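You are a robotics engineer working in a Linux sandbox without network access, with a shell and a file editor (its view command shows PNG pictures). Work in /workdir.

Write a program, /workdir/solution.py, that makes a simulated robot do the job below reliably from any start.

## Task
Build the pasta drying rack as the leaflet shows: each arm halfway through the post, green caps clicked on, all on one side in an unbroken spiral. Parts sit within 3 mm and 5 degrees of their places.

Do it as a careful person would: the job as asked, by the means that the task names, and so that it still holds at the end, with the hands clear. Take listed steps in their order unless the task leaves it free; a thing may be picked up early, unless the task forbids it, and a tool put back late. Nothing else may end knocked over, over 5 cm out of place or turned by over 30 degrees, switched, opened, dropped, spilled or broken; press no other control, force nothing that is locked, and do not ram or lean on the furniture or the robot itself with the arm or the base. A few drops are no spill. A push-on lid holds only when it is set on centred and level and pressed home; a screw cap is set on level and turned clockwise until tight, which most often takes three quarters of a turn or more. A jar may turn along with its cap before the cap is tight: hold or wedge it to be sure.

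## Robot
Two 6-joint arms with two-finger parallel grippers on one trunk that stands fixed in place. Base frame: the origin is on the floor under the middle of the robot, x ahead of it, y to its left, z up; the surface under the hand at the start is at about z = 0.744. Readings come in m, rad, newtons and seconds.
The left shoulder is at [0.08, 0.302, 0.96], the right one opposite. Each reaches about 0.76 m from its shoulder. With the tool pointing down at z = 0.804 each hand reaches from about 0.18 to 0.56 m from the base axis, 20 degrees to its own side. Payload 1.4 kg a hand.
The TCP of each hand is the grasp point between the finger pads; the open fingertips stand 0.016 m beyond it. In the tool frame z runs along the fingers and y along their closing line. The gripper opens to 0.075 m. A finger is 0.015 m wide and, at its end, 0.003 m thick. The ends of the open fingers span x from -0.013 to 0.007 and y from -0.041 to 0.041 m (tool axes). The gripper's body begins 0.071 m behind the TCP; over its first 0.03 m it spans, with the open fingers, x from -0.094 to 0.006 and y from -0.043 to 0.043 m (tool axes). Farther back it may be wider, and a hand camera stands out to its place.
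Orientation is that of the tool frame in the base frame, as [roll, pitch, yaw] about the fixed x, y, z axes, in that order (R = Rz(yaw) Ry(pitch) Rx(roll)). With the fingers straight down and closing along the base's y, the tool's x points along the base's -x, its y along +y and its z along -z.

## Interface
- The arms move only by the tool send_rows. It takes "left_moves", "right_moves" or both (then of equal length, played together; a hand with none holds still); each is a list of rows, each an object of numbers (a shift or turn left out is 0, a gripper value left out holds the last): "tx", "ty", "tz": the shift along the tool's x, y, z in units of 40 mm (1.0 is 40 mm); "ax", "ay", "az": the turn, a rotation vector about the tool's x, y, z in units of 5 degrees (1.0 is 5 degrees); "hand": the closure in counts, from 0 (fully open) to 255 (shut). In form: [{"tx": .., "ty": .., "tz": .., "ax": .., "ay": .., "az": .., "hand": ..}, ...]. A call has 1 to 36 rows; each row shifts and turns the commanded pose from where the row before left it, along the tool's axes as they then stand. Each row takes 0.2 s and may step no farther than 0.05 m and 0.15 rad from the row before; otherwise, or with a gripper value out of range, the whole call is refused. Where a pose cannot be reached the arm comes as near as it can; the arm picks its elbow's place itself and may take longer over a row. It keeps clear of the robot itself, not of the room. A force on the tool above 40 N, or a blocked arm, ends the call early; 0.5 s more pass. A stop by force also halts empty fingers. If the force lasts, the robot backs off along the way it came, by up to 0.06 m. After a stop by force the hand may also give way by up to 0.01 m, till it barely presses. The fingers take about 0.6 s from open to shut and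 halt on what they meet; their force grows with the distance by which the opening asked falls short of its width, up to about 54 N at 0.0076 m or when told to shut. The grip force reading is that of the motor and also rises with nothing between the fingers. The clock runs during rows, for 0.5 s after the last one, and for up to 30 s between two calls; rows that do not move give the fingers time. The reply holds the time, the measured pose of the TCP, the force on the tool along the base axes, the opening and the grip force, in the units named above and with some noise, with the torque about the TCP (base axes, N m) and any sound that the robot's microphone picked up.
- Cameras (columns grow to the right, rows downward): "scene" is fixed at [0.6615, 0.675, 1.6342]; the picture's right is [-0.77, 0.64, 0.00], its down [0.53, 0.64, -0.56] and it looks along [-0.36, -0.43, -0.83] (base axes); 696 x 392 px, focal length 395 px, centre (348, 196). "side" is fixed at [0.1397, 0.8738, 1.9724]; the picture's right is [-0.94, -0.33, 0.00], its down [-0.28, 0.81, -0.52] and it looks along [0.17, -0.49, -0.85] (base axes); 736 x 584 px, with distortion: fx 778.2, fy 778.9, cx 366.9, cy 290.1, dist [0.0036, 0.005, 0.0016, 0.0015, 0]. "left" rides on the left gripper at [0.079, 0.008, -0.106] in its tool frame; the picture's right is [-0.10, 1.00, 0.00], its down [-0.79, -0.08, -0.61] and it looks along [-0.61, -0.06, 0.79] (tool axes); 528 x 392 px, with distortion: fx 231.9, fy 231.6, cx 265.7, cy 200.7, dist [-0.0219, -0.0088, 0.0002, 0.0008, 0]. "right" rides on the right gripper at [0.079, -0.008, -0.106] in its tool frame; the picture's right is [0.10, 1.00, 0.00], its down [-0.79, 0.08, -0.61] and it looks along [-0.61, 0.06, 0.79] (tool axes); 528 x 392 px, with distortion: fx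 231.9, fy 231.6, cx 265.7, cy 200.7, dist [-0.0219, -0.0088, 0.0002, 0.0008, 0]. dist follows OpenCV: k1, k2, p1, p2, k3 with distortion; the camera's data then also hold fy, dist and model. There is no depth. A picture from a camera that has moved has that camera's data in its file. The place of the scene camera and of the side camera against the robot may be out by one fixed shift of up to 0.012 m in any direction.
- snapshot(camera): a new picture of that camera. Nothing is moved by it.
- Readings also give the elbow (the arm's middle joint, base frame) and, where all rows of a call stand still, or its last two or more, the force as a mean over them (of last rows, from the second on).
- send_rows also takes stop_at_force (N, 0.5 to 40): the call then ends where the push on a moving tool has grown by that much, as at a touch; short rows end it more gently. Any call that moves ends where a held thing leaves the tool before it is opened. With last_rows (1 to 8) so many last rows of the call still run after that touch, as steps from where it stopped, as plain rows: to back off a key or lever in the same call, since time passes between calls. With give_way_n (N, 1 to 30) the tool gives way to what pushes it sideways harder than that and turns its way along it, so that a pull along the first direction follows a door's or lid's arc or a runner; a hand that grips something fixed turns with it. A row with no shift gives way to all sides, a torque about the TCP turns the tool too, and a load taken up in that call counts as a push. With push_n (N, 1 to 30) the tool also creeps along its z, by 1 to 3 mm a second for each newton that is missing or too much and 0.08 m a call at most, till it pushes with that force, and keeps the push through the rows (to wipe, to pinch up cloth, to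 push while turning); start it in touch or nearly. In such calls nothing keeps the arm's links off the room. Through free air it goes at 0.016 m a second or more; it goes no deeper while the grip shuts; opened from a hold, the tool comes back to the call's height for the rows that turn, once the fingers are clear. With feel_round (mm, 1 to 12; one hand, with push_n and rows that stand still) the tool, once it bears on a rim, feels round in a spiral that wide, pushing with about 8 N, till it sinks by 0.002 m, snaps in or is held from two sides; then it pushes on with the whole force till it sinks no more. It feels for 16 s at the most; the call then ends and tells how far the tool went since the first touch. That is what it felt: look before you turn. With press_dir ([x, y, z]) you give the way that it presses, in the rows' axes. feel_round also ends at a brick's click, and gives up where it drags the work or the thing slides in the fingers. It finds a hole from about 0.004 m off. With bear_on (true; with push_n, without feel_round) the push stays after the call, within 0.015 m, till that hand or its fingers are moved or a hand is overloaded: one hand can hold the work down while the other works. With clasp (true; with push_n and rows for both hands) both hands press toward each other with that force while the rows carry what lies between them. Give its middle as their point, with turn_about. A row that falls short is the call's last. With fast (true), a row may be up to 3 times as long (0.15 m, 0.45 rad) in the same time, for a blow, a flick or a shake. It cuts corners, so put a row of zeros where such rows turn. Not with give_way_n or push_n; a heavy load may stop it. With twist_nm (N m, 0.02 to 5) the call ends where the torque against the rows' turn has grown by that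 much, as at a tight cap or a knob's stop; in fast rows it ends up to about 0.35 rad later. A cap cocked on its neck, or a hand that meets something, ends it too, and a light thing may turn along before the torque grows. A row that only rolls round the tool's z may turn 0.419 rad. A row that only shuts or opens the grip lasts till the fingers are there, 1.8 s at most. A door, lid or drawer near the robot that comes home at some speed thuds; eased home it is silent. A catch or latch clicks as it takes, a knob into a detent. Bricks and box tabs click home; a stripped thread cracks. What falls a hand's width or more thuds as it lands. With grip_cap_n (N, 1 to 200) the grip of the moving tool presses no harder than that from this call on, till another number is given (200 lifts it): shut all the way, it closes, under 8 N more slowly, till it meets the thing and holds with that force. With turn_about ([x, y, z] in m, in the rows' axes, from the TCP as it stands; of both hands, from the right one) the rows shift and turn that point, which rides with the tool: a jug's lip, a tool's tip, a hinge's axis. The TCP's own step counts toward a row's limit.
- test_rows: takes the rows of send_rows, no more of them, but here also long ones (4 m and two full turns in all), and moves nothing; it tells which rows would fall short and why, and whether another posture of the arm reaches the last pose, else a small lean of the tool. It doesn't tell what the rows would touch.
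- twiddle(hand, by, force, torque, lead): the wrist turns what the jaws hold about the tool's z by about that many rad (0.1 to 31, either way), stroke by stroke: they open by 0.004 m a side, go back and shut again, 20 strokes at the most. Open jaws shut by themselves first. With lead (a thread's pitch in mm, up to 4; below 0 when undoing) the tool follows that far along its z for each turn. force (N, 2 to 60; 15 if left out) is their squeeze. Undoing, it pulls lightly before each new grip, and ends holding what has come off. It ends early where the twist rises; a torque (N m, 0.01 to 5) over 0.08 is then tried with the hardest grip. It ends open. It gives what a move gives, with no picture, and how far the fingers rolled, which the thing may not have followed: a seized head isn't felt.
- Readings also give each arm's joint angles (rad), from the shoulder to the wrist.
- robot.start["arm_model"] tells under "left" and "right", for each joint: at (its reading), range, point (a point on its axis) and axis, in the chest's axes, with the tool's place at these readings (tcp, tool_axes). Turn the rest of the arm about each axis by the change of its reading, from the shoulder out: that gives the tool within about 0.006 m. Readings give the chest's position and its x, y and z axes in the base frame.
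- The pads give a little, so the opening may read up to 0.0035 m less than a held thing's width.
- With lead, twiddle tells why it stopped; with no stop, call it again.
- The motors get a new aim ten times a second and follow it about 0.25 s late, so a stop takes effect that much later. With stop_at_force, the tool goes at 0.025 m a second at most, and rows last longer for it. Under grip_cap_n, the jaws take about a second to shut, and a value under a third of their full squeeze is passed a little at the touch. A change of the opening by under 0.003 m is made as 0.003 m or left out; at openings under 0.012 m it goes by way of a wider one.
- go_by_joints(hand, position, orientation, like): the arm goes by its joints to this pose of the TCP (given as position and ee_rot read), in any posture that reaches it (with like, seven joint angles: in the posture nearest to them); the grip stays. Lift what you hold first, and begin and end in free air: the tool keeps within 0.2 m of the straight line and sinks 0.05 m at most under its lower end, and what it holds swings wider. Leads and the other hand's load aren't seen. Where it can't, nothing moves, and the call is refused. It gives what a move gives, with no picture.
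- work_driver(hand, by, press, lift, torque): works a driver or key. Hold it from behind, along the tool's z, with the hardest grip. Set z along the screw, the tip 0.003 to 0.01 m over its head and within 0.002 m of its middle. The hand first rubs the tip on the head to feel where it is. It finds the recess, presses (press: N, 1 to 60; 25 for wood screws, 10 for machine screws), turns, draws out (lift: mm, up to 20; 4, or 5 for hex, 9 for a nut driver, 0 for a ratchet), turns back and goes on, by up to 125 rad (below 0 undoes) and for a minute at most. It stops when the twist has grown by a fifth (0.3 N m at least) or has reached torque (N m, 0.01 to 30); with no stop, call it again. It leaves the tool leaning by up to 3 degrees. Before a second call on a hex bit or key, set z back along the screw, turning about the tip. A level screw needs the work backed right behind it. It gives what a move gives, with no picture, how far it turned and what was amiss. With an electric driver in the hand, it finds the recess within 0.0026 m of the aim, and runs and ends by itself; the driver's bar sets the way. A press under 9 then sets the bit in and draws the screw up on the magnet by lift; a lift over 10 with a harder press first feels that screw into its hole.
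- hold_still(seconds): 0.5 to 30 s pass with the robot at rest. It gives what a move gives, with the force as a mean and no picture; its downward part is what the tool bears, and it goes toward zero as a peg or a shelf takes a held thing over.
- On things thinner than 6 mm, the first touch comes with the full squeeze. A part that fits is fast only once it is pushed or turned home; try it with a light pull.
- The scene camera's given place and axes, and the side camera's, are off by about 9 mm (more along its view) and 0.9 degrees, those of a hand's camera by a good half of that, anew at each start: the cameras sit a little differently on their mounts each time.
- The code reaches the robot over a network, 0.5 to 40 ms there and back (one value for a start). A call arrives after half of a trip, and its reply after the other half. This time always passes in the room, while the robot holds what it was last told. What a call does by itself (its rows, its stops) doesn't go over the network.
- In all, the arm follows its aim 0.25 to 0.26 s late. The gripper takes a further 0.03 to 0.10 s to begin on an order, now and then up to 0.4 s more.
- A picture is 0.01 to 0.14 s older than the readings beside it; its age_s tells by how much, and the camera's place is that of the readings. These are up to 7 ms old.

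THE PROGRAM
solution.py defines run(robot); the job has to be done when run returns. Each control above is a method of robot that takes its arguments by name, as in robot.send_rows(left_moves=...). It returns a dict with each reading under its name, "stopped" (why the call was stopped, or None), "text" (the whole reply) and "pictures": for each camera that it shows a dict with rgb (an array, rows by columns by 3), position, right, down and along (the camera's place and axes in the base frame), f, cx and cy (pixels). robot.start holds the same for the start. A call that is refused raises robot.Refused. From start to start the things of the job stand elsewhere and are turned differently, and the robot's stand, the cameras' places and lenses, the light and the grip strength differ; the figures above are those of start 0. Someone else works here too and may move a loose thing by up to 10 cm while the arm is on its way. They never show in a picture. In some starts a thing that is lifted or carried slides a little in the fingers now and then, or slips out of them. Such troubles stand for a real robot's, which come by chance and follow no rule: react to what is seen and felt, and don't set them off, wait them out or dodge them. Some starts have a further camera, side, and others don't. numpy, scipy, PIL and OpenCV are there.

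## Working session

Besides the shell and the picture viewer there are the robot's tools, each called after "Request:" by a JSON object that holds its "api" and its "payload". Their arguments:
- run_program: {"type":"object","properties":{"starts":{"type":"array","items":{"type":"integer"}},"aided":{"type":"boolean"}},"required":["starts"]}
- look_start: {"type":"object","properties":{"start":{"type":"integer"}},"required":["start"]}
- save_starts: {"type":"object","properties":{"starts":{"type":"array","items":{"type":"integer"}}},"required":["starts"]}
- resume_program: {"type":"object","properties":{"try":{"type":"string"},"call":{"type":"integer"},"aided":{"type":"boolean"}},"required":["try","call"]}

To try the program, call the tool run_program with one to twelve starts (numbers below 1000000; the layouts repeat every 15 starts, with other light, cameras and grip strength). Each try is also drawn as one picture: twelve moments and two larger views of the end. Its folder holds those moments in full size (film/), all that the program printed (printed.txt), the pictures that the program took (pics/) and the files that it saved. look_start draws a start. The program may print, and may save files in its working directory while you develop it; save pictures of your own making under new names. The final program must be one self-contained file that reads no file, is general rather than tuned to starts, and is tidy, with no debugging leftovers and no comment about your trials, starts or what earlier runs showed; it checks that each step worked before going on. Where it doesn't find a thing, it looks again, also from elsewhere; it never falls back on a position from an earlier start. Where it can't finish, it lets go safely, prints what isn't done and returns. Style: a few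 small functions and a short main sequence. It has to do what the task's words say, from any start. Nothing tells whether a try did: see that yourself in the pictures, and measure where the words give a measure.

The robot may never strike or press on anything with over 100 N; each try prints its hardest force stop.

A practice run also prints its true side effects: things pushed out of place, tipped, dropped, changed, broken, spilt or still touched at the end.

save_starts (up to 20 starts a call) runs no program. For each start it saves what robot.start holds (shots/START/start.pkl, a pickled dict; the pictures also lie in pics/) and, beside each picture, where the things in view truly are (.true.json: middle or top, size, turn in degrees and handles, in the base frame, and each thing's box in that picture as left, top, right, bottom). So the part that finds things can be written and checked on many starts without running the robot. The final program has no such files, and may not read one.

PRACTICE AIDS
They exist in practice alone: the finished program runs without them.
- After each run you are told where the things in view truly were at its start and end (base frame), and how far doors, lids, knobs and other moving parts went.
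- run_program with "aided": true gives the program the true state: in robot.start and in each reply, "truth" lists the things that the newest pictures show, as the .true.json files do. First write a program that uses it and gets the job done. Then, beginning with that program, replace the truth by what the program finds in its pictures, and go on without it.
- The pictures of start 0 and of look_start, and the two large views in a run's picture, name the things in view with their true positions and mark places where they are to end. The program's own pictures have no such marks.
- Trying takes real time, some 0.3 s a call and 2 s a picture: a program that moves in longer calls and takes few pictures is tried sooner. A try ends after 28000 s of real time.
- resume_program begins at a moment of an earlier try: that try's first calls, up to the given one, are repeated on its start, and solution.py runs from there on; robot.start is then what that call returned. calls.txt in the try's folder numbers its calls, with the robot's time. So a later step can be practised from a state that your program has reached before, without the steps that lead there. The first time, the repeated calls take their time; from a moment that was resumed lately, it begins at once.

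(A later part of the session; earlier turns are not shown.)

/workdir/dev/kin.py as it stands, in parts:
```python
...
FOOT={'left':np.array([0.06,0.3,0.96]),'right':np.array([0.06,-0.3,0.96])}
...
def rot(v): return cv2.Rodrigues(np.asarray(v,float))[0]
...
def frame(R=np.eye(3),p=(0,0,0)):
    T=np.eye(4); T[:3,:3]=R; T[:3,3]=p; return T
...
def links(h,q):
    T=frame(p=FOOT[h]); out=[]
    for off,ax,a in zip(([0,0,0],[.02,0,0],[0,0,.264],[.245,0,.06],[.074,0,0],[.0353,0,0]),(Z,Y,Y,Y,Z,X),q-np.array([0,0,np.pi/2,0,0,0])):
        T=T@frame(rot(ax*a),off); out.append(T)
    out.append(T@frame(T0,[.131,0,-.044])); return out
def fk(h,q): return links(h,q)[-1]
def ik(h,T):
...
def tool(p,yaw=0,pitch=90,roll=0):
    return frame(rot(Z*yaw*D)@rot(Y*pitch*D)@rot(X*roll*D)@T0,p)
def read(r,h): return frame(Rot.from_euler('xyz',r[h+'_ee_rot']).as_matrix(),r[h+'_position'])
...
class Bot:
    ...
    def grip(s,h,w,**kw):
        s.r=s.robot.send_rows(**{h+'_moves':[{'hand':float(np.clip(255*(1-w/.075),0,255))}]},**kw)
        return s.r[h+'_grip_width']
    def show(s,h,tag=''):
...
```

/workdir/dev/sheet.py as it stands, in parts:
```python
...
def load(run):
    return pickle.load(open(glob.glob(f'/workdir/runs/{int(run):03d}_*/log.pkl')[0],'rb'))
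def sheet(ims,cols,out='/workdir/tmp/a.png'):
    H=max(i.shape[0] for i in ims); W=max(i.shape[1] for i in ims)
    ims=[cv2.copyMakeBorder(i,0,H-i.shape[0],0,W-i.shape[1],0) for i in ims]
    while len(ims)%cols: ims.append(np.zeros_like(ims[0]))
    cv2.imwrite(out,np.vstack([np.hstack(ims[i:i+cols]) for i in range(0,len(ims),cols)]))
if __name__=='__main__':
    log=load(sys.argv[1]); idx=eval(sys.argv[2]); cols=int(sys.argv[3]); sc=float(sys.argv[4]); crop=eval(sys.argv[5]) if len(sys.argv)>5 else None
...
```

```bash
cd /workdir && ls -la --time-style=full-iso runs/004_start*/{solution.py,log.pkl,film.png} && head -12 runs/004_start0/out.txt && grep "#" runs/004*/out.txt | cut -c1-200 | head -5; cat > dev/fitkin.py <<'EOF'
import sys; sys.path.insert(0,'/workdir/dev')
from kin import *
from scipy.optimize import least_squares
M=[0,1.5,1.0,.5,.4,.7]; COM=[[0,0,0],[0,0,.13],[.12,0,.05],[.05,0,0],[.02,0,0],[.04,0,0]]
def grav(h,q):
    Ls=links(h,q); tau=np.zeros(6)
    for j,ax in enumerate((Z,Y,Y,Y,Z,X)):
        a=Ls[j][:3,:3]@ax
        for k in range(j,6):
            c=Ls[k][:3,:3]@COM[k]+Ls[k][:3,3]; tau[j]+=a@np.cross(c-Ls[j][:3,3],-9.81*M[k]*Z)
    return tau
def data(path,h):
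    log=pickle.load(open(path,'rb')); out=[]; prev=None; dr=np.zeros(6)
    for e in log:
        if e['h']!=h: continue
        q=ik(h,read(e['r'],h))
        if prev is not None: dr=np.clip(dr+(q-prev)/.005,-1,1)
        prev=q
        if e['tag'] not in('still','small'): continue
        t=[t for t in e['r']['truth'] if t['name'].endswith('post' if h=='left' else 'arm')]; t=max(t,key=lambda t:t['centre'][2])
        if t['centre'][2]<.8: continue
        out.append((q,t,grav(h,q),dr.copy(),e['tag']))
    return out
for s in(0,10):
  for h in('left','right'):
    d=data(f'/workdir/runs/004_start{s}/log.pkl',h); d=[e for e in d if e[4]=='still']
    G0=frame(np.array([[0,-1,0],[0,0,1],[-1,0,0.]]).T,[-.01 if h=='left' else -.05,0,0])
    def res(x,use):
        x=x*use; G=G0@frame(rot(x[:3]),x[3:6]); B=frame(rot(x[24:27]),x[27:30]+FOOT[h])@frame(p=-FOOT[h]); r=[]
        for q,t,g,dr,_ in d:
            T=B@fk(h,q+x[6:12]+x[12:18]*g+x[18:24]*dr)@G
            tilt=np.arccos(T[2,2])/D; yaw=np.arctan2(T[1,0],T[0,0])/D
            r.append([*((T[:3,3]-t['centre'])*1e3),tilt-t['tilt'],((yaw-t['yaw']+180)%360-180)*np.hypot(T[1,0],T[0,0])])
        return np.r_[np.ravel(r),x*2]
    for name,idx in(('grasp',range(6)),('+offs',range(12)),('+base',[*range(12),*range(24,30)]),('+grav',[*range(18),*range(24,30)]),('+back',range(30))):
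        use=np.zeros(30); use[list(idx)]=1
        o=least_squares(res,np.zeros(30),args=(use,),max_nfev=8); r=o.fun[:-30].reshape(-1,5)
        print(s,h,len(d),name,r.std(0).round(2))
    print('   grasp',(o.x[:3]/D).round(1),(o.x[3:6]*1e3).round(1),'offs',(o.x[6:12]/D).round(2),'\n   grav deg/Nm',(o.x[12:18]/D).round(2),'back',(o.x[18:24]/D).round(2),'base',(o.x[24:27]/D).round(2),(o.x[27:]*1e3).round(1))
EOF
python3 dev/fitkin.py
```

```text
-rw-r--r-- 1 agent agent 1451983 1970-01-01 00:00:00.000000000 +0000 runs/004_start0/film.png
-rw-r--r-- 1 agent agent 1572052 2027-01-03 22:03:55.109599553 +0000 runs/004_start0/log.pkl
-rw-r--r-- 1 agent agent    1815 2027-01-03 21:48:22.485456132 +0000 runs/004_start0/solution.py
-rw-r--r-- 1 agent agent 1436861 1970-01-01 00:00:00.000000000 +0000 runs/004_start10/film.png
-rw-r--r-- 1 agent agent 1572735 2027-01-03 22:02:49.353596410 +0000 runs/004_start10/log.pkl
-rw-r--r-- 1 agent agent    1815 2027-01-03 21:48:22.167354228 +0000 runs/004_start10/solution.py
 right 5.3 [ 0.3619 -0.2046  0.7731] err [ 1.4 -0.5  3.1] [-0.2 -0.4 -0.1] F [-3.3, -1.6, 2.2] [-0.01, -0.02, -0.02] w 0.0399 0.1
 right 6.2 [ 0.3614 -0.2039  0.7729] err [0.9 0.2 2.9] [ 0.4 -0.1  0.4] F [-0.1, -0.4, 1.1] [-0.02, -0.02, 0.15] w 0.0106 53.7
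 right 8.2 [ 0.3607 -0.2071  0.9645] err [ 0.2 -3.  -5.5] [ 0.   0.7 -0.1] F [-1.9, -0.6, -2.0] [0.01, -0.05, -0.03] w 0.0106 53.3
 left 12.2 [0.404  0.3418 0.7801] err [-0.  -1.1  1.1] [-0.  -0.3 -0.1] F [0.1, 0.2, 2.0] [-0.03, 0.05, -0.04] w 0.0749 0.1
 left 13.8 [0.403  0.3422 0.7789] err [-1.  -0.7 -0.1] [-0.  -0.3 -0.3] F [1.4, 0.2, -0.2] [-0.01, 0.01, -0.08] w 0.0372 53.7
 left 15.8 [0.404  0.3419 0.9702] err [-0.  -1.  -8.8] [-0.1  0.7 -0.1] F [-7.0, -0.5, -5.7] [-0.01, -0.01, -0.05] w 0.0372 53.0
 right 19.2 [ 0.4723 -0.2558  0.8918] err [ 0.2 -0.2 -0.6] [-0.1  1.  -0.1] F [1.4, 1.1, -0.3] [0.02, 0.02, -0.04] w 0.0106 54.9
 right 22.3 [ 0.4227 -0.4563  1.0772] err [ 1.2 -0.5 -7. ] [0.4 0.8 0.3] F [-0.2, 0.2, -1.6] [-0.01, 0.02, 0.05] w 0.0106 53.8
 right 24.6 [ 0.3104 -0.3921  1.0053] err [ 0.3  0.7 -2.1] [ 0.2 -0.   0. ] F [-0.1, -1.2, -0.6] [0.02, -0.02, 0.0] w 0.0106 54.2
 right 28.1 [ 0.3863 -0.2729  1.0914] err [ 0.2 -0.8 -0.5] [-0.   0.7 -0.7] F [1.1, 0.0, 1.9] [-0.01, 0.03, -0.04] w 0.0106 54.0
 right 31.0 [ 0.3981 -0.4606  0.9954] err [-0.8  3.5  0.7] [-0.2 -0.   0.1] F [0.6, 0.7, 1.3] [0.01, 0.05, -0.03] w 0.0106 54.5
 right 33.9 [ 0.525  -0.2904  1.0668] err [-3.5  0.1 -0.5] [-0.2 -0.   0.1] F [-2.9, 0.0, -1.0] [0.0, -0.04, 0.05] w 0.0106 54.4
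runs/004_start10/out.txt:   # ['left hand out of reach, approached as far as the arm can: row 7 (row 7: joint 4 at its end (1 is at the shoulder); short by 0.008 m and 0.0 rad)']
0 left 70 grasp [1.34 1.33 1.78 0.65 0.4 ]
0 left 70 +offs [0.7  1.   1.25 0.4  0.27]
0 left 70 +base [0.47 0.71 0.48 0.32 0.25]
0 left 70 +grav [0.36 0.63 0.32 0.31 0.26]
0 left 70 +back [0.33 0.39 0.3  0.29 0.24]
   grasp [-1.1 -1.6 -3.4] [1.  3.1 1.1] offs [-0.17  0.36 -0.06 -0.98  1.44 -1.63] 
   grav deg/Nm [-0.    0.04  0.02  0.33  0.73 -0.  ] back [-0.11 -0.01 -0.01 -0.03 -0.04  0.02] base [ 0.04 -0.9  -0.17] [-4.1  0.3 -0.7]
0 right 70 grasp [2.42 1.69 2.58 1.27 0.63]
0 right 70 +offs [1.8  1.28 0.74 0.59 0.58]
0 right 70 +base [0.51 0.92 0.52 0.34 0.47]
0 right 70 +grav [0.42 0.85 0.32 0.31 0.45]
0 right 70 +back [0.31 0.39 0.29 0.29 0.45]
   grasp [-0.3  2.7  6.6] [ 0.2 10.  -0.3] offs [-0.33  0.97  0.31 -0.28  2.45  2.7 ] 
   grav deg/Nm [ 0.    0.04  0.03  0.29  0.9  -0.  ] back [-0.14 -0.02 -0.    0.   -0.03 -0.04] base [-0.16 -1.88 -0.33] [ 0.2 -6.1 -2. ]
10 left 70 grasp [2.34 3.28 3.35 1.32 0.8 ]
10 left 70 +offs [1.71 2.75 2.55 0.49 0.37]
10 left 70 +base [0.6  0.73 0.45 0.33 0.31]
10 left 70 +grav [0.41 0.7  0.33 0.31 0.3 ]
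10 left 70 +back [0.36 0.41 0.32 0.31 0.29]
   grasp [ 0.6  0.7 -3.1] [-1.   5.7 -1. ] offs [-0.11  1.   -0.11  2.11  1.    0.73] 
   grav deg/Nm [ 0.    0.03  0.05  0.45  0.99 -0.  ] back [-0.13 -0.02  0.01 -0.01 -0.06 -0.01] base [ 0.19 -1.57 -0.11] [ 9.1 -2.9 -3. ]
10 right 70 grasp [1.33 2.66 3.96 1.04 0.85]
10 right 70 +offs [1.02 2.21 3.13 0.46 0.43]
10 right 70 +base [0.41 0.77 0.52 0.36 0.37]
10 right 70 +grav [0.36 0.68 0.33 0.32 0.34]
10 right 70 +back [0.33 0.39 0.3  0.31 0.33]
   grasp [-2.  -0.5  6.8] [-0.   9.7  1.2] offs [ 0.29  0.33 -0.17 -2.23 -1.64 -0.47] 
   grav deg/Nm [-0.    0.04  0.01  0.31  0.73 -0.  ] back [-0.1  -0.01 -0.01 -0.   -0.05 -0.05] base [-0.   -0.76  0.29] [-10.    1.9   0.3]
```

```bash
cd /workdir
mkdir -p src && cat > src/a_geometry.py <<'EOF'
"""Builds the pasta drying rack: post into the base, six arms through the post, a cap on each."""
import itertools

import cv2
import numpy as np
from scipy.spatial import ConvexHull
from scipy.spatial.transform import Rotation

LEFT, RIGHT = HANDS = ("left", "right")
X, Y, Z = np.eye(3)
DEG, MM = np.pi / 180, 0.001
inv, norm = np.linalg.inv, np.linalg.norm


# ---------------------------------------------------------------- poses

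def unit(v):
    return v / np.maximum(norm(v, axis=-1, keepdims=True), 1e-12)


def pose(at=(0, 0, 0), turn=(0, 0, 0)):
    """4 x 4 pose from a position and a rotation vector."""
    T = np.eye(4)
    T[:3, :3], T[:3, 3] = cv2.Rodrigues(np.asarray(turn, float))[0], at
    return T


def apply(T, points):
    return np.asarray(points) @ T[:3, :3].T + T[:3, 3]


def offset(A, B):
    """Shift and rotation vector that lead from pose A to pose B, in A's axes."""
    M = inv(A) @ B
    return np.r_[M[:3, 3], Rotation.from_matrix(M[:3, :3]).as_rotvec()]


def heading(v):
    return np.arctan2(v[1], v[0])


def wrap(angle, period=2 * np.pi):
    return (angle + period / 2) % period - period / 2


def tool_pose(at, yaw, pitch, roll=0.0):
    """Tool pose whose fingers point along the heading yaw, pitch below the horizontal."""
    return pose(at, yaw * Z) @ pose(turn=(pitch + np.pi / 2) * Y) @ pose(turn=roll * Z)


# ---------------------------------------------------------------- arm kinematics

FOOT = {LEFT: np.array([0.06, 0.3, 0.96]), RIGHT: np.array([0.06, -0.3, 0.96])}
JOINT_AT = np.array([[0, 0, 0], [20, 0, 0], [0, 0, 264], [245, 0, 60], [74, 0, 0], [0, 0, 0]]) * MM
JOINT_AXIS = np.array([Z, Y, Y, Y, Z, X])
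JOINT_MIN = np.array([-2.58, -1.535, -1.33, -1.535, -1.535, -2.059])
JOINT_MAX = np.array([2.58, 2.059, 1.483, 1.535, 1.535, 2.059])
TCP = pose([0.1663, 0, -0.044], np.pi / 2 * Y)


def link_poses(hand, q):
    """Poses of the six links and of the tool."""
    poses = [pose(FOOT[hand])]
    for at, axis, angle in zip(JOINT_AT, JOINT_AXIS, q):
        poses.append(poses[-1] @ pose(at, axis * angle))
    return poses[1:] + [poses[-1] @ TCP]


def joints(hand, T):
    """Joint angles for a tool pose; beyond the arm's reach the elbow comes out straight."""
    wrist = T @ inv(TCP)
    at, along = wrist[:3, 3] - FOOT[hand], wrist[:3, 0]
    yaw = heading(at)
    along = apply(pose(turn=-yaw * Z), along)
    pitch, side = np.arctan2(-along[2], along[0]), np.arcsin(np.clip(along[1], -1, 1))
    upper, fore, hinge = norm(JOINT_AT[2:5], axis=1)
    out = norm(at[:2]) - JOINT_AT[1, 0] - hinge * np.cos(pitch)
    up = at[2] + hinge * np.sin(pitch)
    bend = np.arccos(np.clip((out**2 + up**2 - upper**2 - fore**2) / (2 * upper * fore), -1, 1))
    shoulder = np.arctan2(out, up) - np.arctan2(fore * np.sin(bend), upper + fore * np.cos(bend))
    elbow = bend - np.arctan2(JOINT_AT[3, 0], JOINT_AT[3, 2])
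    rest = inv(pose(turn=yaw * Z) @ pose(turn=pitch * Y) @ pose(turn=side * Z)) @ wrist
    roll = np.arctan2(rest[2, 1], rest[1, 1])
    return np.array([yaw, shoulder, elbow, pitch - shoulder - elbow, side, roll])
EOF
python3 - <<'EOF'
import sys; sys.path[:0]=['/workdir/dev','/workdir/src']
import kin, a_geometry as g, numpy as np
T=kin.tool([.4,.2,.9],20,50,30); print(abs(T-g.tool_pose([.4,.2,.9],20*g.DEG,50*g.DEG,30*g.DEG)).max(), kin.ik('left',T)-g.joints('left',T), abs(g.link_poses('left',g.joints('left',T))[-1]-T).max())
from sheet import *
log=load(3)
ims=[cv2.resize(log[2]['pic']['rgb'][150:392,50:480,::-1],None,fx=3.5,fy=3.5,interpolation=cv2.INTER_CUBIC)]
ims[0]=(255*(ims[0]/255)**.6).astype(np.uint8)
a=cv2.imread('/workdir/shots/10/pics/000_scene.png')[20:170,280:490]; b=cv2.imread('/workdir/shots/6/pics/000_scene.png')[110:290,320:530]
ims.append(np.hstack([cv2.resize((255*(k[:150]/255)**.6).astype(np.uint8),None,fx=3.5,fy=3.5,interpolation=cv2.INTER_CUBIC) for k in (a,b)]))
cv2.imwrite('/workdir/tmp/a.png',np.vstack([ims[0][:,:1470],ims[1]]))
EOF
```

```text
1.1102230246251565e-16 [ 0.     -0.      1.5708  0.     -0.      0.    ] 3.3306690738754696e-16
```

View /workdir/tmp/a.png

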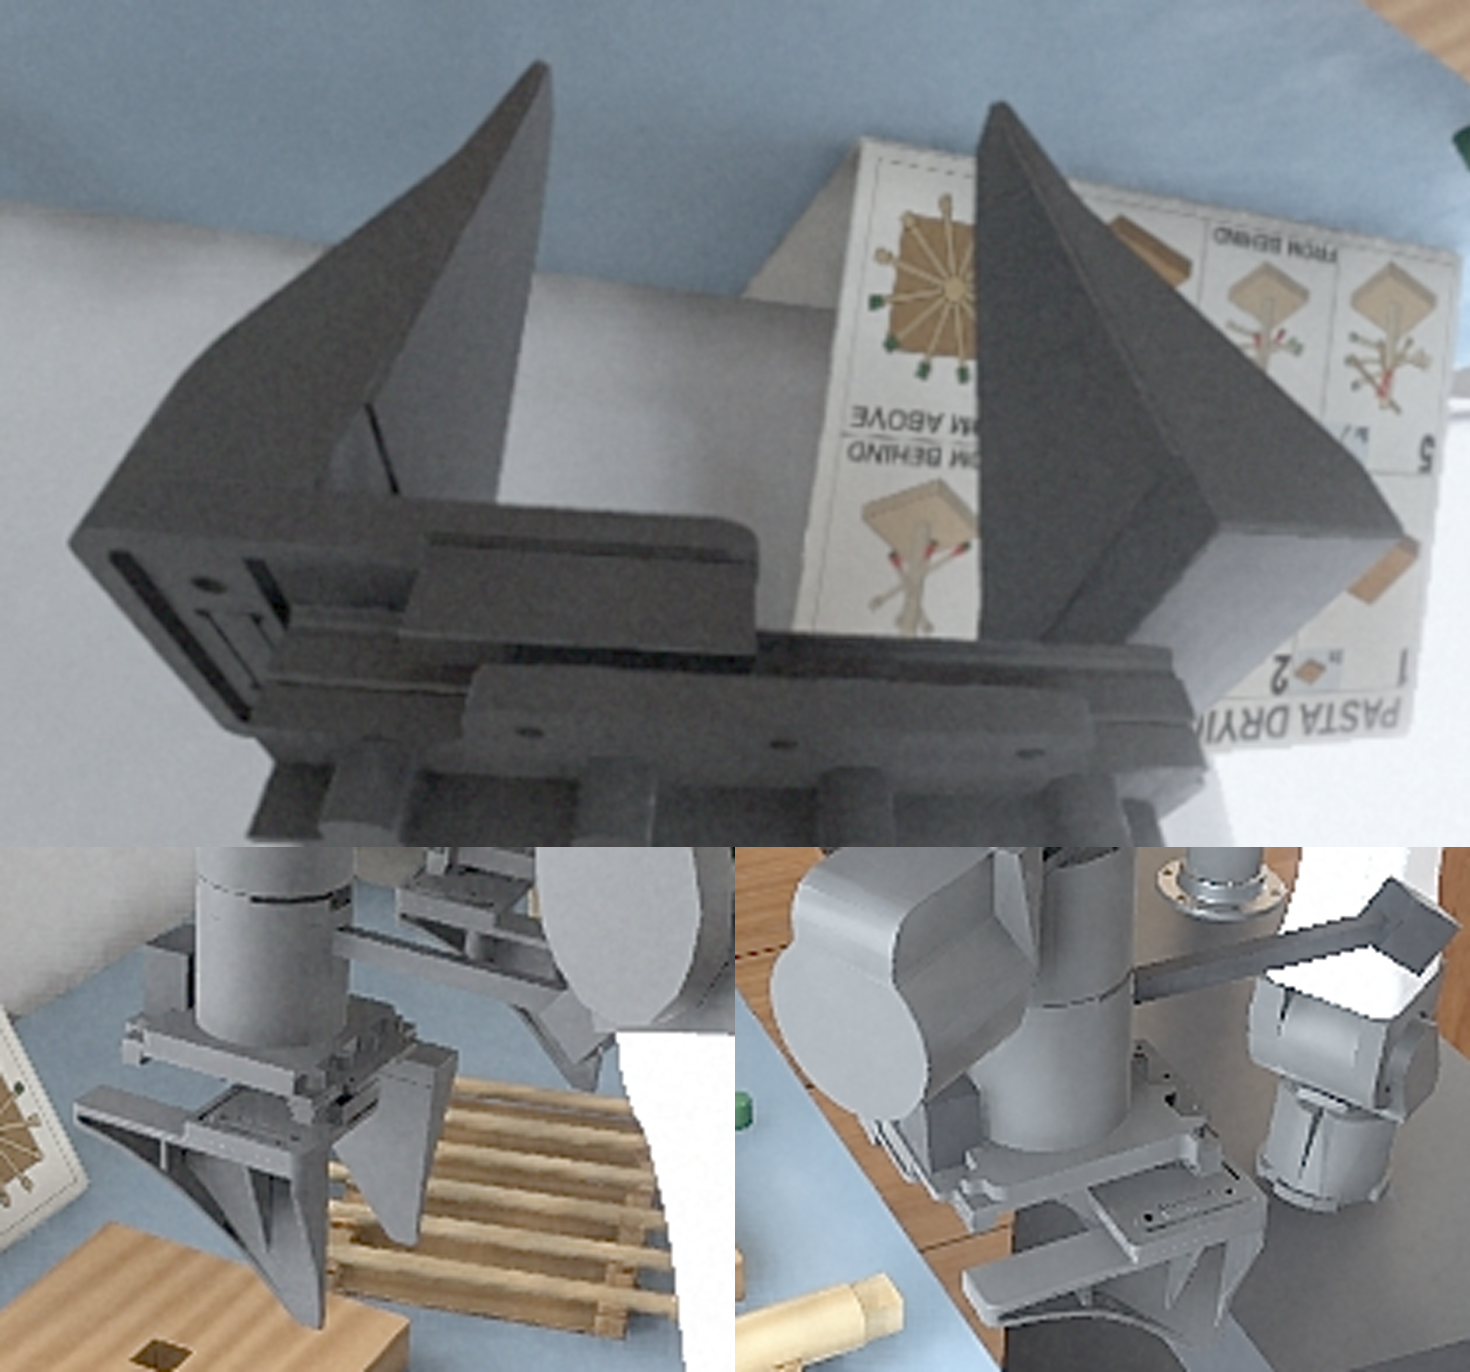

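```bash
cd /workdir && cat > src/b_shapes.py <<'EOF'
# ---------------------------------------------------------------- shapes

class Solid:
    """A convex piece, given by its corners in mm: its planes, and points along its edges."""

    def __init__(self, corners, spacing=1.5):
        hull = ConvexHull(np.asarray(corners, float) * MM)
        self.corners = hull.points[hull.vertices]
        self.planes = np.unique(hull.equations.round(7), axis=0)
        self.low, self.high = self.corners.min(0), self.corners.max(0)
        edges = []
        for face, corner in itertools.product(range(len(hull.simplices)), range(3)):
            other = hull.neighbors[face, corner]
            normals = hull.equations[[face, other], :3]
            if other > face and normals[0] @ normals[1] < 0.9999:
                a, b = hull.points[np.delete(hull.simplices[face], corner)]
                count = int(norm(b - a) / (spacing * MM)) + 1
                edges += [[a + (b - a) * (i + 0.5) / count, *normals] for i in range(count)]
        self.edges = np.array(edges)

    def outline(self, eye):
        """The edge points (with the normals of their two faces) that bound the piece, seen from eye."""
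        facing = np.einsum("ni,nki->nk", eye - self.edges[:, 0], self.edges[:, 1:]) > 0
        return self.edges[facing[:, 0] != facing[:, 1]]

    def hides(self, eye, points):
        """Whether the piece lies between the eye and each point."""
        height = self.planes[:, :3] @ eye + self.planes[:, 3]
        rate = (points - eye) @ self.planes[:, :3].T + 1e-12
        crossing = -height / rate
        enters = np.where(rate < 0, crossing, 0).max(1, initial=0)
        return enters < np.where(rate > 0, crossing, 1).min(1, initial=1)

    def distance(self, points, limit):
        """Distance of the nearest of the points, or limit if they are all farther off."""
        near = points[((points > self.low - limit) & (points < self.high + limit)).all(1)]
        return (near @ self.planes[:, :3].T + self.planes[:, 3]).max(1).min(initial=limit)


def box(xs, ys, zs, spacing=1.5):
    return Solid(list(itertools.product(xs, ys, zs)), spacing)


def rod(radius, start, end, bevels=(0, 0), sides=36, spacing=1.5, axes=(X, Y, Z), centre=(0, 0, 0)):
    """A cylinder along the third of the axes, with bevelled ends."""
    rings = {(radius - bevels[0], start), (radius, start + bevels[0]),
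             (radius, end - bevels[1]), (radius - bevels[1], end)}
    corners = [[r * np.cos(a), r * np.sin(a), z]
               for r, z in rings for a in np.arange(sides) * 2 * np.pi / sides]
    return Solid(np.array(corners) @ np.array(axes) + centre, spacing)


# Sizes in mm. The base's frame lies on its top, the post's at its shoulder, an arm's in the middle
# of the finished arm (z toward the bare tip) and a cap's in its middle (z toward the closed end).
BASE_HALF, BASE_THICK, SOCKET_HALF = 100, 36, 13.3
POST_RADIUS, POST_TOP, TENON_HALF, TENON_LENGTH = 19, 265, 13, 30
HOLE_RADIUS, HOLE_HEIGHTS, HOLE_TURNS = 6.5, 140 + 20 * np.arange(6), 30 * DEG * np.arange(6)
ARM_RADIUS, ARM_TIP, ARM_END = 6, 132, 140
CAP_RADIUS, CAP_HALF = 10, 11


def socket_rim():
    return np.array([[(SOCKET_HALF * side + s * np.cross(Z, side)) * MM, Z, -side]
                     for side in (X, Y, -X, -Y) for s in np.linspace(-11, 11, 15)])


def hole_rims():
    rims = []
    for height, turn in zip(HOLE_HEIGHTS, HOLE_TURNS):
        for end, a in itertools.product((0, np.pi), np.arange(24) * np.pi / 12):
            y, z = HOLE_RADIUS * np.cos(a), HOLE_RADIUS * np.sin(a)
            surface = np.array([np.sqrt(POST_RADIUS**2 - y**2), y, 0])
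            rim = [(surface + (height + z) * Z) * MM, unit(surface), -unit(np.array([0, y, z]))]
            rims.append(apply(pose(turn=(turn + end) * Z), rim))
    return np.array(rims)


class Shape:
    """What a thing is made of: convex pieces, a material that shows in pictures, and rims of holes."""

    def __init__(self, solids, material=None, rims=np.zeros((0, 3, 3))):
        self.solids, self.material, self.rims = solids, material, rims
        points = np.vstack([s.corners for s in solids] + [s.edges[:, 0] for s in solids])
        self.points = points[np.unique(np.round(points / (7 * MM)), axis=0, return_index=True)[1]]
        self.centre = (points.min(0) + points.max(0)) / 2
        self.radius = norm(points - self.centre, axis=1).max()

    def outline(self, eye):
        facing = np.sum(unit(eye - self.rims[:, 0]) * self.rims[:, 1], axis=1) > 0.4
        return np.vstack([s.outline(eye) for s in self.solids] + [self.rims[facing]])


def finger(side):
    """A finger whose pad lies in the plane y = 0, as sections (z, x from, x to, thickness)."""
    sections = [(16, -1, 5, 3), (-12, -17, 6.5, 8), (-45, -52, 6.5, 26), (-71, -94, 6.5, 31)]
    rings = [[[x, side * y, z] for x in (x0, x1) for y in (0, thick)] for z, x0, x1, thick in sections]
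    return Shape([Solid(a + b, 4) for a, b in zip(rings, rings[1:])])


BASE = Shape([box((-BASE_HALF, BASE_HALF), (-BASE_HALF, BASE_HALF), (-BASE_THICK, 0))], "wood", socket_rim())
POST = Shape([rod(POST_RADIUS, 0, POST_TOP, (0, 2)),
              box((-TENON_HALF, TENON_HALF), (-TENON_HALF, TENON_HALF), (-TENON_LENGTH, 1))],
             "wood", hole_rims())
ARM = Shape([rod(ARM_RADIUS, -ARM_TIP, ARM_TIP, (0, 1)),
             rod(CAP_RADIUS, -ARM_END, 2 * CAP_HALF - ARM_END, (2, 0))], "wood")
CAP = Shape([rod(CAP_RADIUS, -CAP_HALF, CAP_HALF, (0, 2))], "green")
FINGERS = {side: finger(side) for side in (-1, 1)}
PALM = Shape([box((-94, 6), (-45, 45), (-92, -71), 8), rod(31, -200, -85, sides=10, spacing=8, centre=(-44, 0, 0)),
              box((-100, -70), (-18, 18), (-125, -85), 8), box((-20, 85), (-12, 12), (-124, -110), 8)])
CAMERA = Shape([box((-12, 12), (-12, 12), (-24, -2), 6)])
EOF
cat > src/c_vision.py <<'EOF'
# ---------------------------------------------------------------- pictures

class Picture:
    """One camera picture, with its lens and the colour maps that the search for edges uses."""

    def __init__(self, camera, data):
        self.camera = camera + " camera"
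        axes = Rotation.from_matrix(np.array([data["right"], data["down"], data["along"]]).T)
        self.given_pose = pose(data["position"], axes.as_rotvec())
        self.focal = np.array([data["f"], data.get("fy", data["f"])])
        self.centre = np.array([data["cx"], data["cy"]]) - 0.5
        self.distortion = data.get("dist", np.zeros(5))
        self.rgb = np.asarray(data["rgb"], np.float32)
        self.size = np.array(self.rgb.shape[1::-1])
        r, g, b = np.moveaxis(cv2.GaussianBlur(self.rgb, (0, 0), 0.7), 2, 0)
        self.colour = np.dstack([0.3 * r + 0.6 * g + 0.1 * b, 0.7 * (r - b), 1.4 * (g - (r + b) / 2)])
        level = (r + g + b) / 3 + 10
        self.material = {"wood": np.clip((np.minimum(r - b, 5 * (r - g) + 15) / level - 0.08) / 0.15, 0, 1),
                         "green": np.clip((np.minimum(g - r, 2.5 * (g - b)) / level - 0.1) / 0.2, 0, 1),
                         "black": np.clip((130 - level) / 40, 0, 1)}

    def project(self, points):
        """Pixels of points given in the camera's axes; those outside its cone land far away."""
        k1, k2, p1, p2, k3 = self.distortion
        x, y = points[:, :2].T / np.maximum(points[:, 2], 1e-4)
        r2 = x * x + y * y
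        gain = 1 + r2 * (k1 + r2 * (k2 + r2 * k3))
        lens = np.c_[x * gain + 2 * p1 * x * y + p2 * (r2 + 2 * x * x),
                     y * gain + p1 * (r2 + 2 * y * y) + 2 * p2 * x * y]
        return np.where((r2 < 2.9)[:, None], lens * self.focal + self.centre, -1e3)

    def holds(self, pixels, border=4):
        return ((pixels > border) & (pixels < self.size - 1 - border)).all(1)

    def edge_strength(self, outline, steps):
        """How much the picture looks like the thing's border, at these steps across each outline point."""
        along = outline.normals[:, None, ::-1] * [1.2, -1.2]

        def across(image, shift):
            at = outline.pixels[:, None] + outline.normals[:, None] * (steps + shift)[:, None]
            return sum(sample(image, at + side * along) for side in (-1, 0, 1)) / 3

        contrast = norm(across(self.colour, 0.75) - across(self.colour, -0.75), axis=2)
        peak = contrast >= cv2.dilate(contrast, np.ones((1, 5)))
        peak[:, [0, -1]] = False
        inside = across(self.material[outline.material], -2.0)
        return contrast, peak * inside * np.clip((contrast - 3.5) / (contrast + 6), 0, 1)


def sample(image, pixels):
    return cv2.remap(image, pixels.astype(np.float32), None, cv2.INTER_LINEAR, borderMode=cv2.BORDER_REPLICATE)


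# ---------------------------------------------------------------- where everything is

class Frame:
    def __init__(self, index):
        self.slot = slice(6 * index, 6 * index + 6)
        self.parent, self.shape, self.reading, self.local = None, None, np.eye(4), np.eye(4)


class Outline:
    """Outline points in a picture: pixels, outward normals, and how they move with the state."""

    def __init__(self, material, pixels, normals, jacobian):
        self.material, self.pixels, self.normals, self.jacobian = material, pixels, normals, jacobian


def spread(shift, turn):
    """Six standard deviations from a shift in mm and a turn in degrees (one or three of each)."""
    return np.r_[np.ones(3) * shift * MM, np.ones(3) * turn * DEG]


class World:
    """A tree of frames (joints, cameras, parts) whose errors one Kalman filter estimates together."""

    SIZE = 6 * 48

    def __init__(self):
        self.frames, self.known = {}, {}
        self.error, self.covariance = np.zeros(self.SIZE), np.zeros((self.SIZE, self.SIZE))

    def put(self, name, parent, local, doubt=np.zeros(6), shape=None):
        """Creates a frame, or places it anew and forgets what was known of it."""
        frame = self.frames.setdefault(name, Frame(len(self.frames)))
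        frame.parent, frame.local, frame.shape = parent, local, shape or frame.shape
        self.covariance[frame.slot] = self.covariance[:, frame.slot] = 0
        self.loosen(name, doubt)

    def loosen(self, name, doubt, about=None):
        """Allows for an unknown motion of a frame, along and round the axes of the pose about."""
        slot = self.frames[name].slot
        motion = np.diag(doubt) if about is None else twists(inv(self[name]) @ about) * doubt
        self.covariance[slot, slot] += motion @ motion.T
        self.known = {}

    def attach(self, name, parent):
        """Lets a frame ride on another parent from now on, keeping what is known of its pose."""
        frame, (T, moves), (carrier, carrier_moves) = self.frames[name], self.locate(name), self.locate(parent)
        change = np.eye(self.SIZE)
        change[frame.slot] = twists(inv(T)) @ (moves - carrier_moves)
        self.covariance = change @ self.covariance @ change.T
        frame.parent, frame.local, self.known = parent, inv(carrier) @ T, {}

    def read(self, name, reading):
        self.frames[name].reading, self.known = reading, {}

    def locate(self, name):
        """A frame's pose, and its twist for a change of each number of the state."""
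        if name is None:
            return np.eye(4), np.zeros((6, self.SIZE))
        if name not in self.known:
            frame = self.frames[name]
            T, moves = self.locate(frame.parent)
            T, moves = T @ frame.reading @ frame.local @ pose(*self.error[frame.slot].reshape(2, 3)), moves.copy()
            moves[:, frame.slot] = twists(T)
            self.known[name] = T, moves
        return self.known[name]

    def __getitem__(self, name):
        return self.locate(name)[0]

    def bodies(self):
        return {name: (frame.shape, self[name]) for name, frame in self.frames.items() if frame.shape}

    def assume(self, error):
        self.error, self.known = error, {}

    def solve(self, jacobian, misfit):
        """State error and covariance after measurements that are scaled to unit noise."""
        used = np.flatnonzero(np.abs(jacobian).sum(0) * self.covariance.diagonal() > 0)
        J, P = jacobian[:, used], self.covariance[:, used]
        gain = P @ inv(np.eye(len(used)) + J.T @ J @ P[used])
        return gain @ (J.T @ misfit), self.covariance - gain @ (J.T @ J) @ P.T

    def commit(self, error, covariance):
        for frame in self.frames.values():
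            frame.local = frame.local @ pose(*error[frame.slot].reshape(2, 3))
        self.covariance = (covariance + covariance.T) / 2
        self.assume(np.zeros(self.SIZE))

    def constrain(self, name, other, relative, doubt):
        """Takes in that a frame has the pose relative in another, within doubt along its own axes."""
        (T, moves), (reference, reference_moves) = self.locate(name), self.locate(other)
        jacobian = twists(inv(T)) @ (moves - reference_moves)
        self.commit(*self.solve(jacobian / doubt[:, None], offset(T, reference @ relative) / doubt))

    def hidden(self, eye, points):
        """Which of the points something covers, seen from eye."""
        covered, rays = np.zeros(len(points), bool), unit(points - eye)
        for shape, T in self.bodies().values():
            near = ~covered & (norm(np.cross(rays, apply(T, shape.centre) - eye), axis=1) < shape.radius)
            if near.any():
                local = apply(inv(T), np.vstack([eye, points[near]]))
                covered[near] = np.any([s.hides(local[0], local[1:]) for s in shape.solids], axis=0)
        return covered

    def outline(self, picture, names):
        """The visible outline of these things, as the present estimate has it."""
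        camera, camera_moves = self.locate(picture.camera)
        eye, parts = camera[:3, 3], []
        for name in names:
            (T, moves), shape = self.locate(name), self.frames[name].shape
            edges = shape.outline(apply(inv(T), eye)) @ T[:3, :3].T
            edges[:, 0] += T[:3, 3]
            pixels = picture.project(apply(inv(camera), edges[:, 0]))
            keep = np.unique(np.round(pixels / 4) @ [1, 1000], return_index=True)[1]
            keep = keep[picture.holds(pixels[keep])]
            pixels, (points, first, second) = pixels[keep], edges[keep].transpose(1, 0, 2)
            out = unit(np.cross(np.cross(first, second), points - eye))
            front = np.sum(first * (eye - points), axis=1, keepdims=True) > 0
            front, back = np.where(front, first, second), np.where(front, second, first)
            out *= np.sign(np.sum(out * np.cross(np.cross(front, back), front), axis=1, keepdims=True))
            slope = np.stack([picture.project(apply(inv(camera), points + 1e-5 * axis)) - pixels
                              for axis in (X, Y, Z)], axis=2) / 1e-5
            normals = unit(np.einsum("nij,nj->ni", slope, np.cross(first, second))[:, ::-1] * [1, -1])
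            normals *= np.sign(np.einsum("ni,nij,nj->n", normals, slope, out))[:, None]
            slope = np.einsum("ni,nij->nj", normals, slope)
            lifted = points + unit(eye - points) * 0.003 + front * 0.0005
            beside = out / np.maximum(norm(slope, axis=1, keepdims=True), 1) * 2
            beside += front * np.maximum(-np.sum(beside * front, axis=1, keepdims=True), 0)
            seen = ~self.hidden(eye, np.vstack([lifted, lifted + beside])).reshape(2, -1).any(0)
            jacobian = np.c_[slope, np.cross(points, slope)] @ (moves - camera_moves)
            parts.append((pixels[seen], normals[seen], jacobian[seen]))
        return Outline(shape.material, *map(np.vstack, zip(*parts)))

    def search(self, picture, outline, breadth):
        """Moves the estimate to where the outline lies best on edges, by narrowing random trials."""
        values, vectors = np.linalg.eigh(self.covariance)
        root = vectors[:, values > 1e-12] * np.sqrt(values[values > 1e-12])
        left, sizes, right = np.linalg.svd(outline.jacobian @ root, full_matrices=False)
        modes = sizes > 0.25 * np.sqrt(len(left))
        effect, basis = left[:, modes] * sizes[modes], root @ right[modes].T
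        reach = np.percentile(norm(effect, axis=1), 90) * breadth
        if reach < 0.7:
            return
        half = int(min(3 * reach + 4, 70))
        strength = picture.edge_strength(outline, np.arange(-half, half + 1.0))[1].astype(np.float32)
        here = np.linalg.lstsq(effect, outline.jacobian @ self.error, rcond=None)[0]
        random, rows = np.random.default_rng(0), np.arange(len(effect))[::len(effect) // 200 + 1]
        trials = random.normal(size=(1500, len(here))) * breadth
        for blur in np.geomspace(max(reach / 3, 1.5), 1.0, 7):
            kernel = np.exp(-0.5 * (np.arange(-int(2.5 * blur), int(2.5 * blur) + 1) / blur) ** 2)
            padded = np.pad(strength[rows], ((0, 0), (len(kernel) // 2,) * 2))
            soft = np.max([k * padded[:, i:i + 2 * half + 1] for i, k in enumerate(kernel)], axis=0)
            columns = np.clip(np.rint(trials @ effect[rows].T).astype(int) + half, 0, 2 * half)
            score = soft[np.arange(len(rows)), columns].mean(1) - 0.003 * np.sum((trials + here) ** 2, axis=1)
            best = trials[np.argsort(-score)[:30]]
            step = np.minimum(blur * np.sqrt(len(effect) / len(here)) / sizes[modes] * 1.3, 0.6)
            trials = np.vstack([best, np.repeat(best, 20, axis=0) + random.normal(size=(600, len(here))) * step])
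        self.assume(self.error + basis @ best[0])

    def refine(self, picture, outline):
        """One Gauss-Newton step toward the nearest edges; gives the covariance and each point's miss."""
        steps = np.arange(-4, 4.1, 0.5)
        contrast, strength = picture.edge_strength(outline, steps)
        rows, best = np.arange(len(strength)), np.argmax(strength * np.exp(-steps**2 / 12), axis=1)
        before, at, after = (contrast[rows, np.clip(best + i, 0, len(steps) - 1)] for i in (-1, 0, 1))
        found = steps[best] + 0.25 * (after - before) / np.maximum(2 * at - before - after, 1e-3)
        miss = found = np.where(strength[rows, best] > 0.08, found, 9)
        misfit = found + outline.jacobian @ self.error
        shared = np.c_[np.full(len(rows), 0.3), outline.normals * 0.15]
        for tolerance in (4.0, 2.5, 1.8):
            weight = np.clip(1 - (miss / tolerance) ** 2, 0, 1) * strength[rows, best] / 0.5
            ways, sizes, _ = np.linalg.svd(shared * weight[:, None], full_matrices=False)
            system = np.c_[outline.jacobian, misfit] * weight[:, None]
            system -= ways * (1 - 1 / np.hypot(1, sizes)) @ (ways.T @ system)
            error, covariance = self.solve(system[:, :-1], system[:, -1])
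            miss = misfit - outline.jacobian @ error
        self.assume(error)
        return covariance, miss

    def fit(self, picture, names, needed=0.55):
        """Fits things to a picture. True if they match, False if not, None if they are out of sight."""
        for stage in (1.0, 0.25, None, None):
            outline = self.outline(picture, names)
            if len(outline.pixels) < 8:
                self.assume(np.zeros(self.SIZE))
                return None
            if stage:
                self.search(picture, outline, stage)
            else:
                covariance, miss = self.refine(picture, outline)
        self.match = np.mean(np.abs(miss) < 1.0)
        self.trace(picture, names, outline, miss)  # DEV
        if self.match >= needed:
            self.commit(self.error, covariance)
        self.assume(np.zeros(self.SIZE))
        return bool(self.match >= needed)

    def trace(self, *args): pass  # DEV


def twists(T):
    """The 6 x 6 matrix that carries (shift, turn) from the axes of T to those of its parent."""
    R, M = T[:3, :3], np.zeros((6, 6))
    x, y, z = T[:3, 3]
    M[:3, :3] = M[3:, 3:] = R
    M[:3, 3:] = np.array([[0, -z, y], [z, 0, -x], [-y, x, 0]]) @ R
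    return M
EOF
cat > src/d_armmodel.py <<'EOF'
# ---------------------------------------------------------------- the robot's true shape

JOINT_DOUBT = np.array([0.3, 0.8, 0.3, 2.2, 2.2, 2.2])
SAG = np.array([0, 0.9, 0.55, 3.0, 6.7, 0]) * DEG
BACKLASH = 0.12 * DEG


class Limb:
    """One robot arm in the world: its readings, bent by sag, backlash and the estimated errors."""

    def __init__(self, world, hand, reading, camera_pose):
        self.world, self.hand, self.reading, self.slack = world, hand, reading, 0.0
        self.mount = inv(reading) @ camera_pose
        parent = hand + " foot"
        world.put(parent, None, pose(FOOT[hand]), spread((8, 8, 5), (0.4, 1.4, 0.3)))
        for i, (axis, doubt) in enumerate(zip(JOINT_AXIS, JOINT_DOUBT)):
            world.put(f"{hand} link {i}", parent, pose(), spread(0, axis * doubt))
            parent = f"{hand} link {i}"
        world.put(hand, parent, TCP, shape=PALM)
        world.put(hand + " camera", hand, self.mount, spread(3, 0.4), CAMERA)
        for side, shape in FINGERS.items():
            world.put(f"{hand} finger {side}", hand, pose(), shape=shape)
        self.follow(reading, moved=True)
        world.constrain(hand, None, reading, spread(6, 5))

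    def follow(self, reading, moved=False):
        """Takes in a new reading of the tool's pose."""
        q = joints(self.hand, reading)
        self.slack = np.clip(self.slack - 0.5 * (q[0] - joints(self.hand, self.reading)[0]), -BACKLASH, BACKLASH)
        links, weight_at = link_poses(self.hand, q), apply(reading, [-0.044, 0, -0.09])
        lever = [np.cross(T[:3, 3] - weight_at, Z) @ T[:3, :3] @ axis for T, axis in zip(links, JOINT_AXIS)]
        q += SAG * lever + self.slack * np.eye(6)[0]
        for i, (at, axis) in enumerate(zip(JOINT_AT, JOINT_AXIS)):
            self.world.read(f"{self.hand} link {i}", pose(at, axis * q[i]))
        if moved:
            self.world.put(self.hand, f"{self.hand} link 5", TCP, spread(0.25, 0.07))
            self.world.loosen(self.hand, spread(0, 0.06 * Z), about=links[0])
        self.reading = reading

    def open_to(self, width):
        for side in FINGERS:
            self.world.read(f"{self.hand} finger {side}", pose(side * width / 2 * Y))


def tool_reading(reply, hand):
    return pose(reply[hand + "_position"], Rotation.from_euler("xyz", reply[hand + "_ee_rot"]).as_rotvec())
EOF
cat > dev/build.py <<'EOF'
import glob,sys
final='final' in sys.argv
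src='\n\n'.join(open(f).read() for f in sorted(glob.glob('/workdir/src/*.py')) if not(final and 'dev' in f.split('/')[-1]))
if final: src=''.join(l for l in src.splitlines(True) if '# DEV' not in l)
open('/workdir/dev/sol.py','w').write(src)
if 'lib' not in sys.argv: open('/workdir/solution.py','w').write(src)
EOF
cat > dev/cal.py <<'EOF'
import os; os.environ['OPENBLAS_NUM_THREADS']='1'
import sys,time,pickle; sys.path.insert(0,'/workdir/dev')
from sol import *
from sheet import load,sheet
np.set_printoptions(precision=2,suppress=True,linewidth=170)
SC=3
def trace(self,pic,names,o,miss):
    if not hasattr(pic,'draw'): pic.draw=cv2.resize(pic.rgb[...,::-1].astype(np.uint8),None,fx=SC,fy=SC,interpolation=cv2.INTER_CUBIC)
    for p,m in zip(o.pixels,miss): cv2.circle(pic.draw,tuple(np.round(((p+.5)*SC-.5)*16).astype(int)),16,(0,255,0) if abs(m)<1 else (0,0,255),-1,cv2.LINE_AA,4)
    g=abs(miss)<1.5
    print(f'{names[0]}:{len(miss)}/{self.match:.2f}/{miss[g].mean():.2f}/{miss[g].std():.2f}',end=' ')
World.trace=trace
def setup(start,th):
    w=World(); limbs={}
    for h in HANDS: limbs[h]=Limb(w,h,tool_reading(start,h),Picture(h,start['pictures'][h]).given_pose); limbs[h].open_to(.075)
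    for c in('scene','side'): w.put(c+' camera',None,Picture(c,start['pictures'][c]).given_pose,spread(10,.7))
    n={'arm':0,'cap':0}
    for t in th:
        k=t['name'].split()[-1]; T=pose(t['centre'],t['yaw']*DEG*Z)
        if k=='base': w.put('base',None,T@pose(.018*Z),spread(.3,(0,0,.3)),BASE)
        if k=='post': w.put('post',None,T@pose(turn=-np.pi/2*X)@pose(-(POST_TOP-TENON_LENGTH)/2*MM*Z),spread(1,(.3,.3,2)),POST)
        if k=='arm': w.put(f'arm {n[k]}',None,T@pose(turn=-np.pi/2*X)@pose((ARM_END-ARM_TIP)/2*MM*Z),spread(.4,(.2,.3,0)),ARM); n[k]+=1
        if k=='cap': w.put(f'cap {n[k]}',None,T,spread(.3,0),CAP); n[k]+=1
    return w,limbs
if __name__=='__main__':
    log=load(3); start=pickle.load(open('/workdir/shots/0/start.pkl','rb'))
    w,limbs=setup(start,log[26]['truth']); pics={}
    for i in [26,*range(14),23,24,25,29,31]:
        e=log[i]; t=time.time(); print(i,e['cam'],end=' ')
        for h in HANDS: limbs[h].follow(tool_reading(e['r'],h),True); limbs[h].open_to(e['r'][h+'_grip_width'])
        p=pics[i]=Picture(e['cam'],e['pic'])
        if e['cam'] in HANDS: limbs[e['cam']].follow(p.given_pose@inv(limbs[e['cam']].mount))
        for g in(['base'],[f'arm {k}' for k in range(6)],['post'],[f'cap {k}' for k in range(6)]): w.fit(p,g)
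        print(f't={time.time()-t:.2f}')
    for h in HANDS:
        print(h,[round(offset(pose(),w.frames[f'{h} link {i}'].local)[3:].sum()/DEG,2) for i in range(6)],offset(pose(FOOT[h]),w.frames[h+' foot'].local)/spread(1,1),offset(limbs[h].mount,w.frames[h+' camera'].local)/spread(1,1))
    sheet([pics[i].draw[:750,300:1200] for i in eval(sys.argv[1])],2)
EOF
python3 dev/build.py lib && python3 dev/cal.py "[1,5,7,8]"
```

```text
26 side base:145/1.00/0.31/0.15 arm 0:301/0.82/-0.32/0.38 post:139/0.81/-0.05/0.41 cap 0:84/0.95/-0.54/0.37 t=0.21
0 right base:95/0.98/0.21/0.28 arm 0:676/0.94/-0.11/0.36 post:50/0.78/-0.02/0.31 cap 0:14/0.64/-0.60/0.40 t=0.20
1 right base:73/0.82/-0.67/0.25 arm 0:783/0.85/-0.07/0.42 post:29/0.55/-0.11/0.80 t=0.17
2 right base:82/0.96/-0.77/0.15 arm 0:496/0.96/0.02/0.22 post:14/0.29/-0.44/0.90 cap 0:18/0.56/-0.58/0.33 t=0.17
3 right arm 0:240/1.00/0.04/0.26 t=0.09
4 right base:69/0.86/-0.37/0.48 arm 0:203/0.90/-0.18/0.34 post:39/0.51/0.07/0.68 cap 0:15/0.80/-0.45/0.30 t=0.15
5 left base:136/0.94/0.46/0.21 arm 0:10/0.50/0.57/0.31 post:176/0.52/0.15/0.65 cap 0:83/0.47/-0.50/0.59 t=0.17
6 left base:125/0.93/0.13/0.39 post:148/0.56/0.04/0.51 cap 0:95/0.40/-0.31/0.54 t=0.12
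7 left base:79/1.00/-0.22/0.24 post:170/0.56/0.61/0.45 cap 0:96/0.56/-0.61/0.39 t=0.12
8 left base:170/0.85/0.56/0.22 arm 0:169/0.83/-0.15/0.56 post:165/0.56/0.19/0.74 cap 0:59/0.42/-0.81/0.43 t=0.15
9 left base:208/0.85/0.68/0.18 arm 0:23/0.52/-0.02/0.87 post:164/0.29/-0.25/0.56 t=0.11
10 left post:17/0.88/0.10/0.38 cap 0:11/1.00/-0.37/0.16 t=0.08
11 left base:27/1.00/0.14/0.16 arm 0:21/0.90/-0.29/0.33 post:52/0.63/-0.14/0.57 cap 0:23/0.70/-0.52/0.14 t=0.14
12 left base:120/0.97/-0.20/0.37 post:147/0.70/0.23/0.41 cap 0:108/0.59/-0.57/0.53 t=0.12
13 left base:18/1.00/-0.34/0.13 post:120/0.64/0.35/0.30 cap 0:111/0.36/-0.88/0.40 t=0.11
23 right base:136/1.00/-0.07/0.39 post:87/0.67/-0.07/0.65 cap 0:40/0.53/-0.58/0.39 t=0.12
24 left arm 0:530/0.71/-0.64/0.38 t=0.12
25 right base:138/0.98/0.01/0.37 post:89/0.75/-0.07/0.56 cap 0:40/0.62/-0.64/0.43 t=0.11
29 left arm 0:470/0.70/-0.65/0.39 t=0.12
31 side base:136/1.00/-0.08/0.32 arm 0:255/0.75/-0.41/0.38 post:139/0.78/-0.14/0.49 cap 0:84/0.86/-0.56/0.44 t=0.18
left [np.float64(-0.23), np.float64(-0.15), np.float64(0.46), np.float64(-1.58), np.float64(1.55), np.float64(-2.9)] [-4.28 -0.99  2.17  0.04 -0.66 -0.23] [ 0.78  2.    2.31  0.3   0.07 -0.23]
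right [np.float64(-0.34), np.float64(0.41), np.float64(0.38), np.float64(-0.21), np.float64(2.53), np.float64(5.31)] [ 1.95 -9.22 -1.99 -0.29 -1.56 -0.34] [ 2.34  0.25  3.11  0.06 -0.5  -0.34]
```

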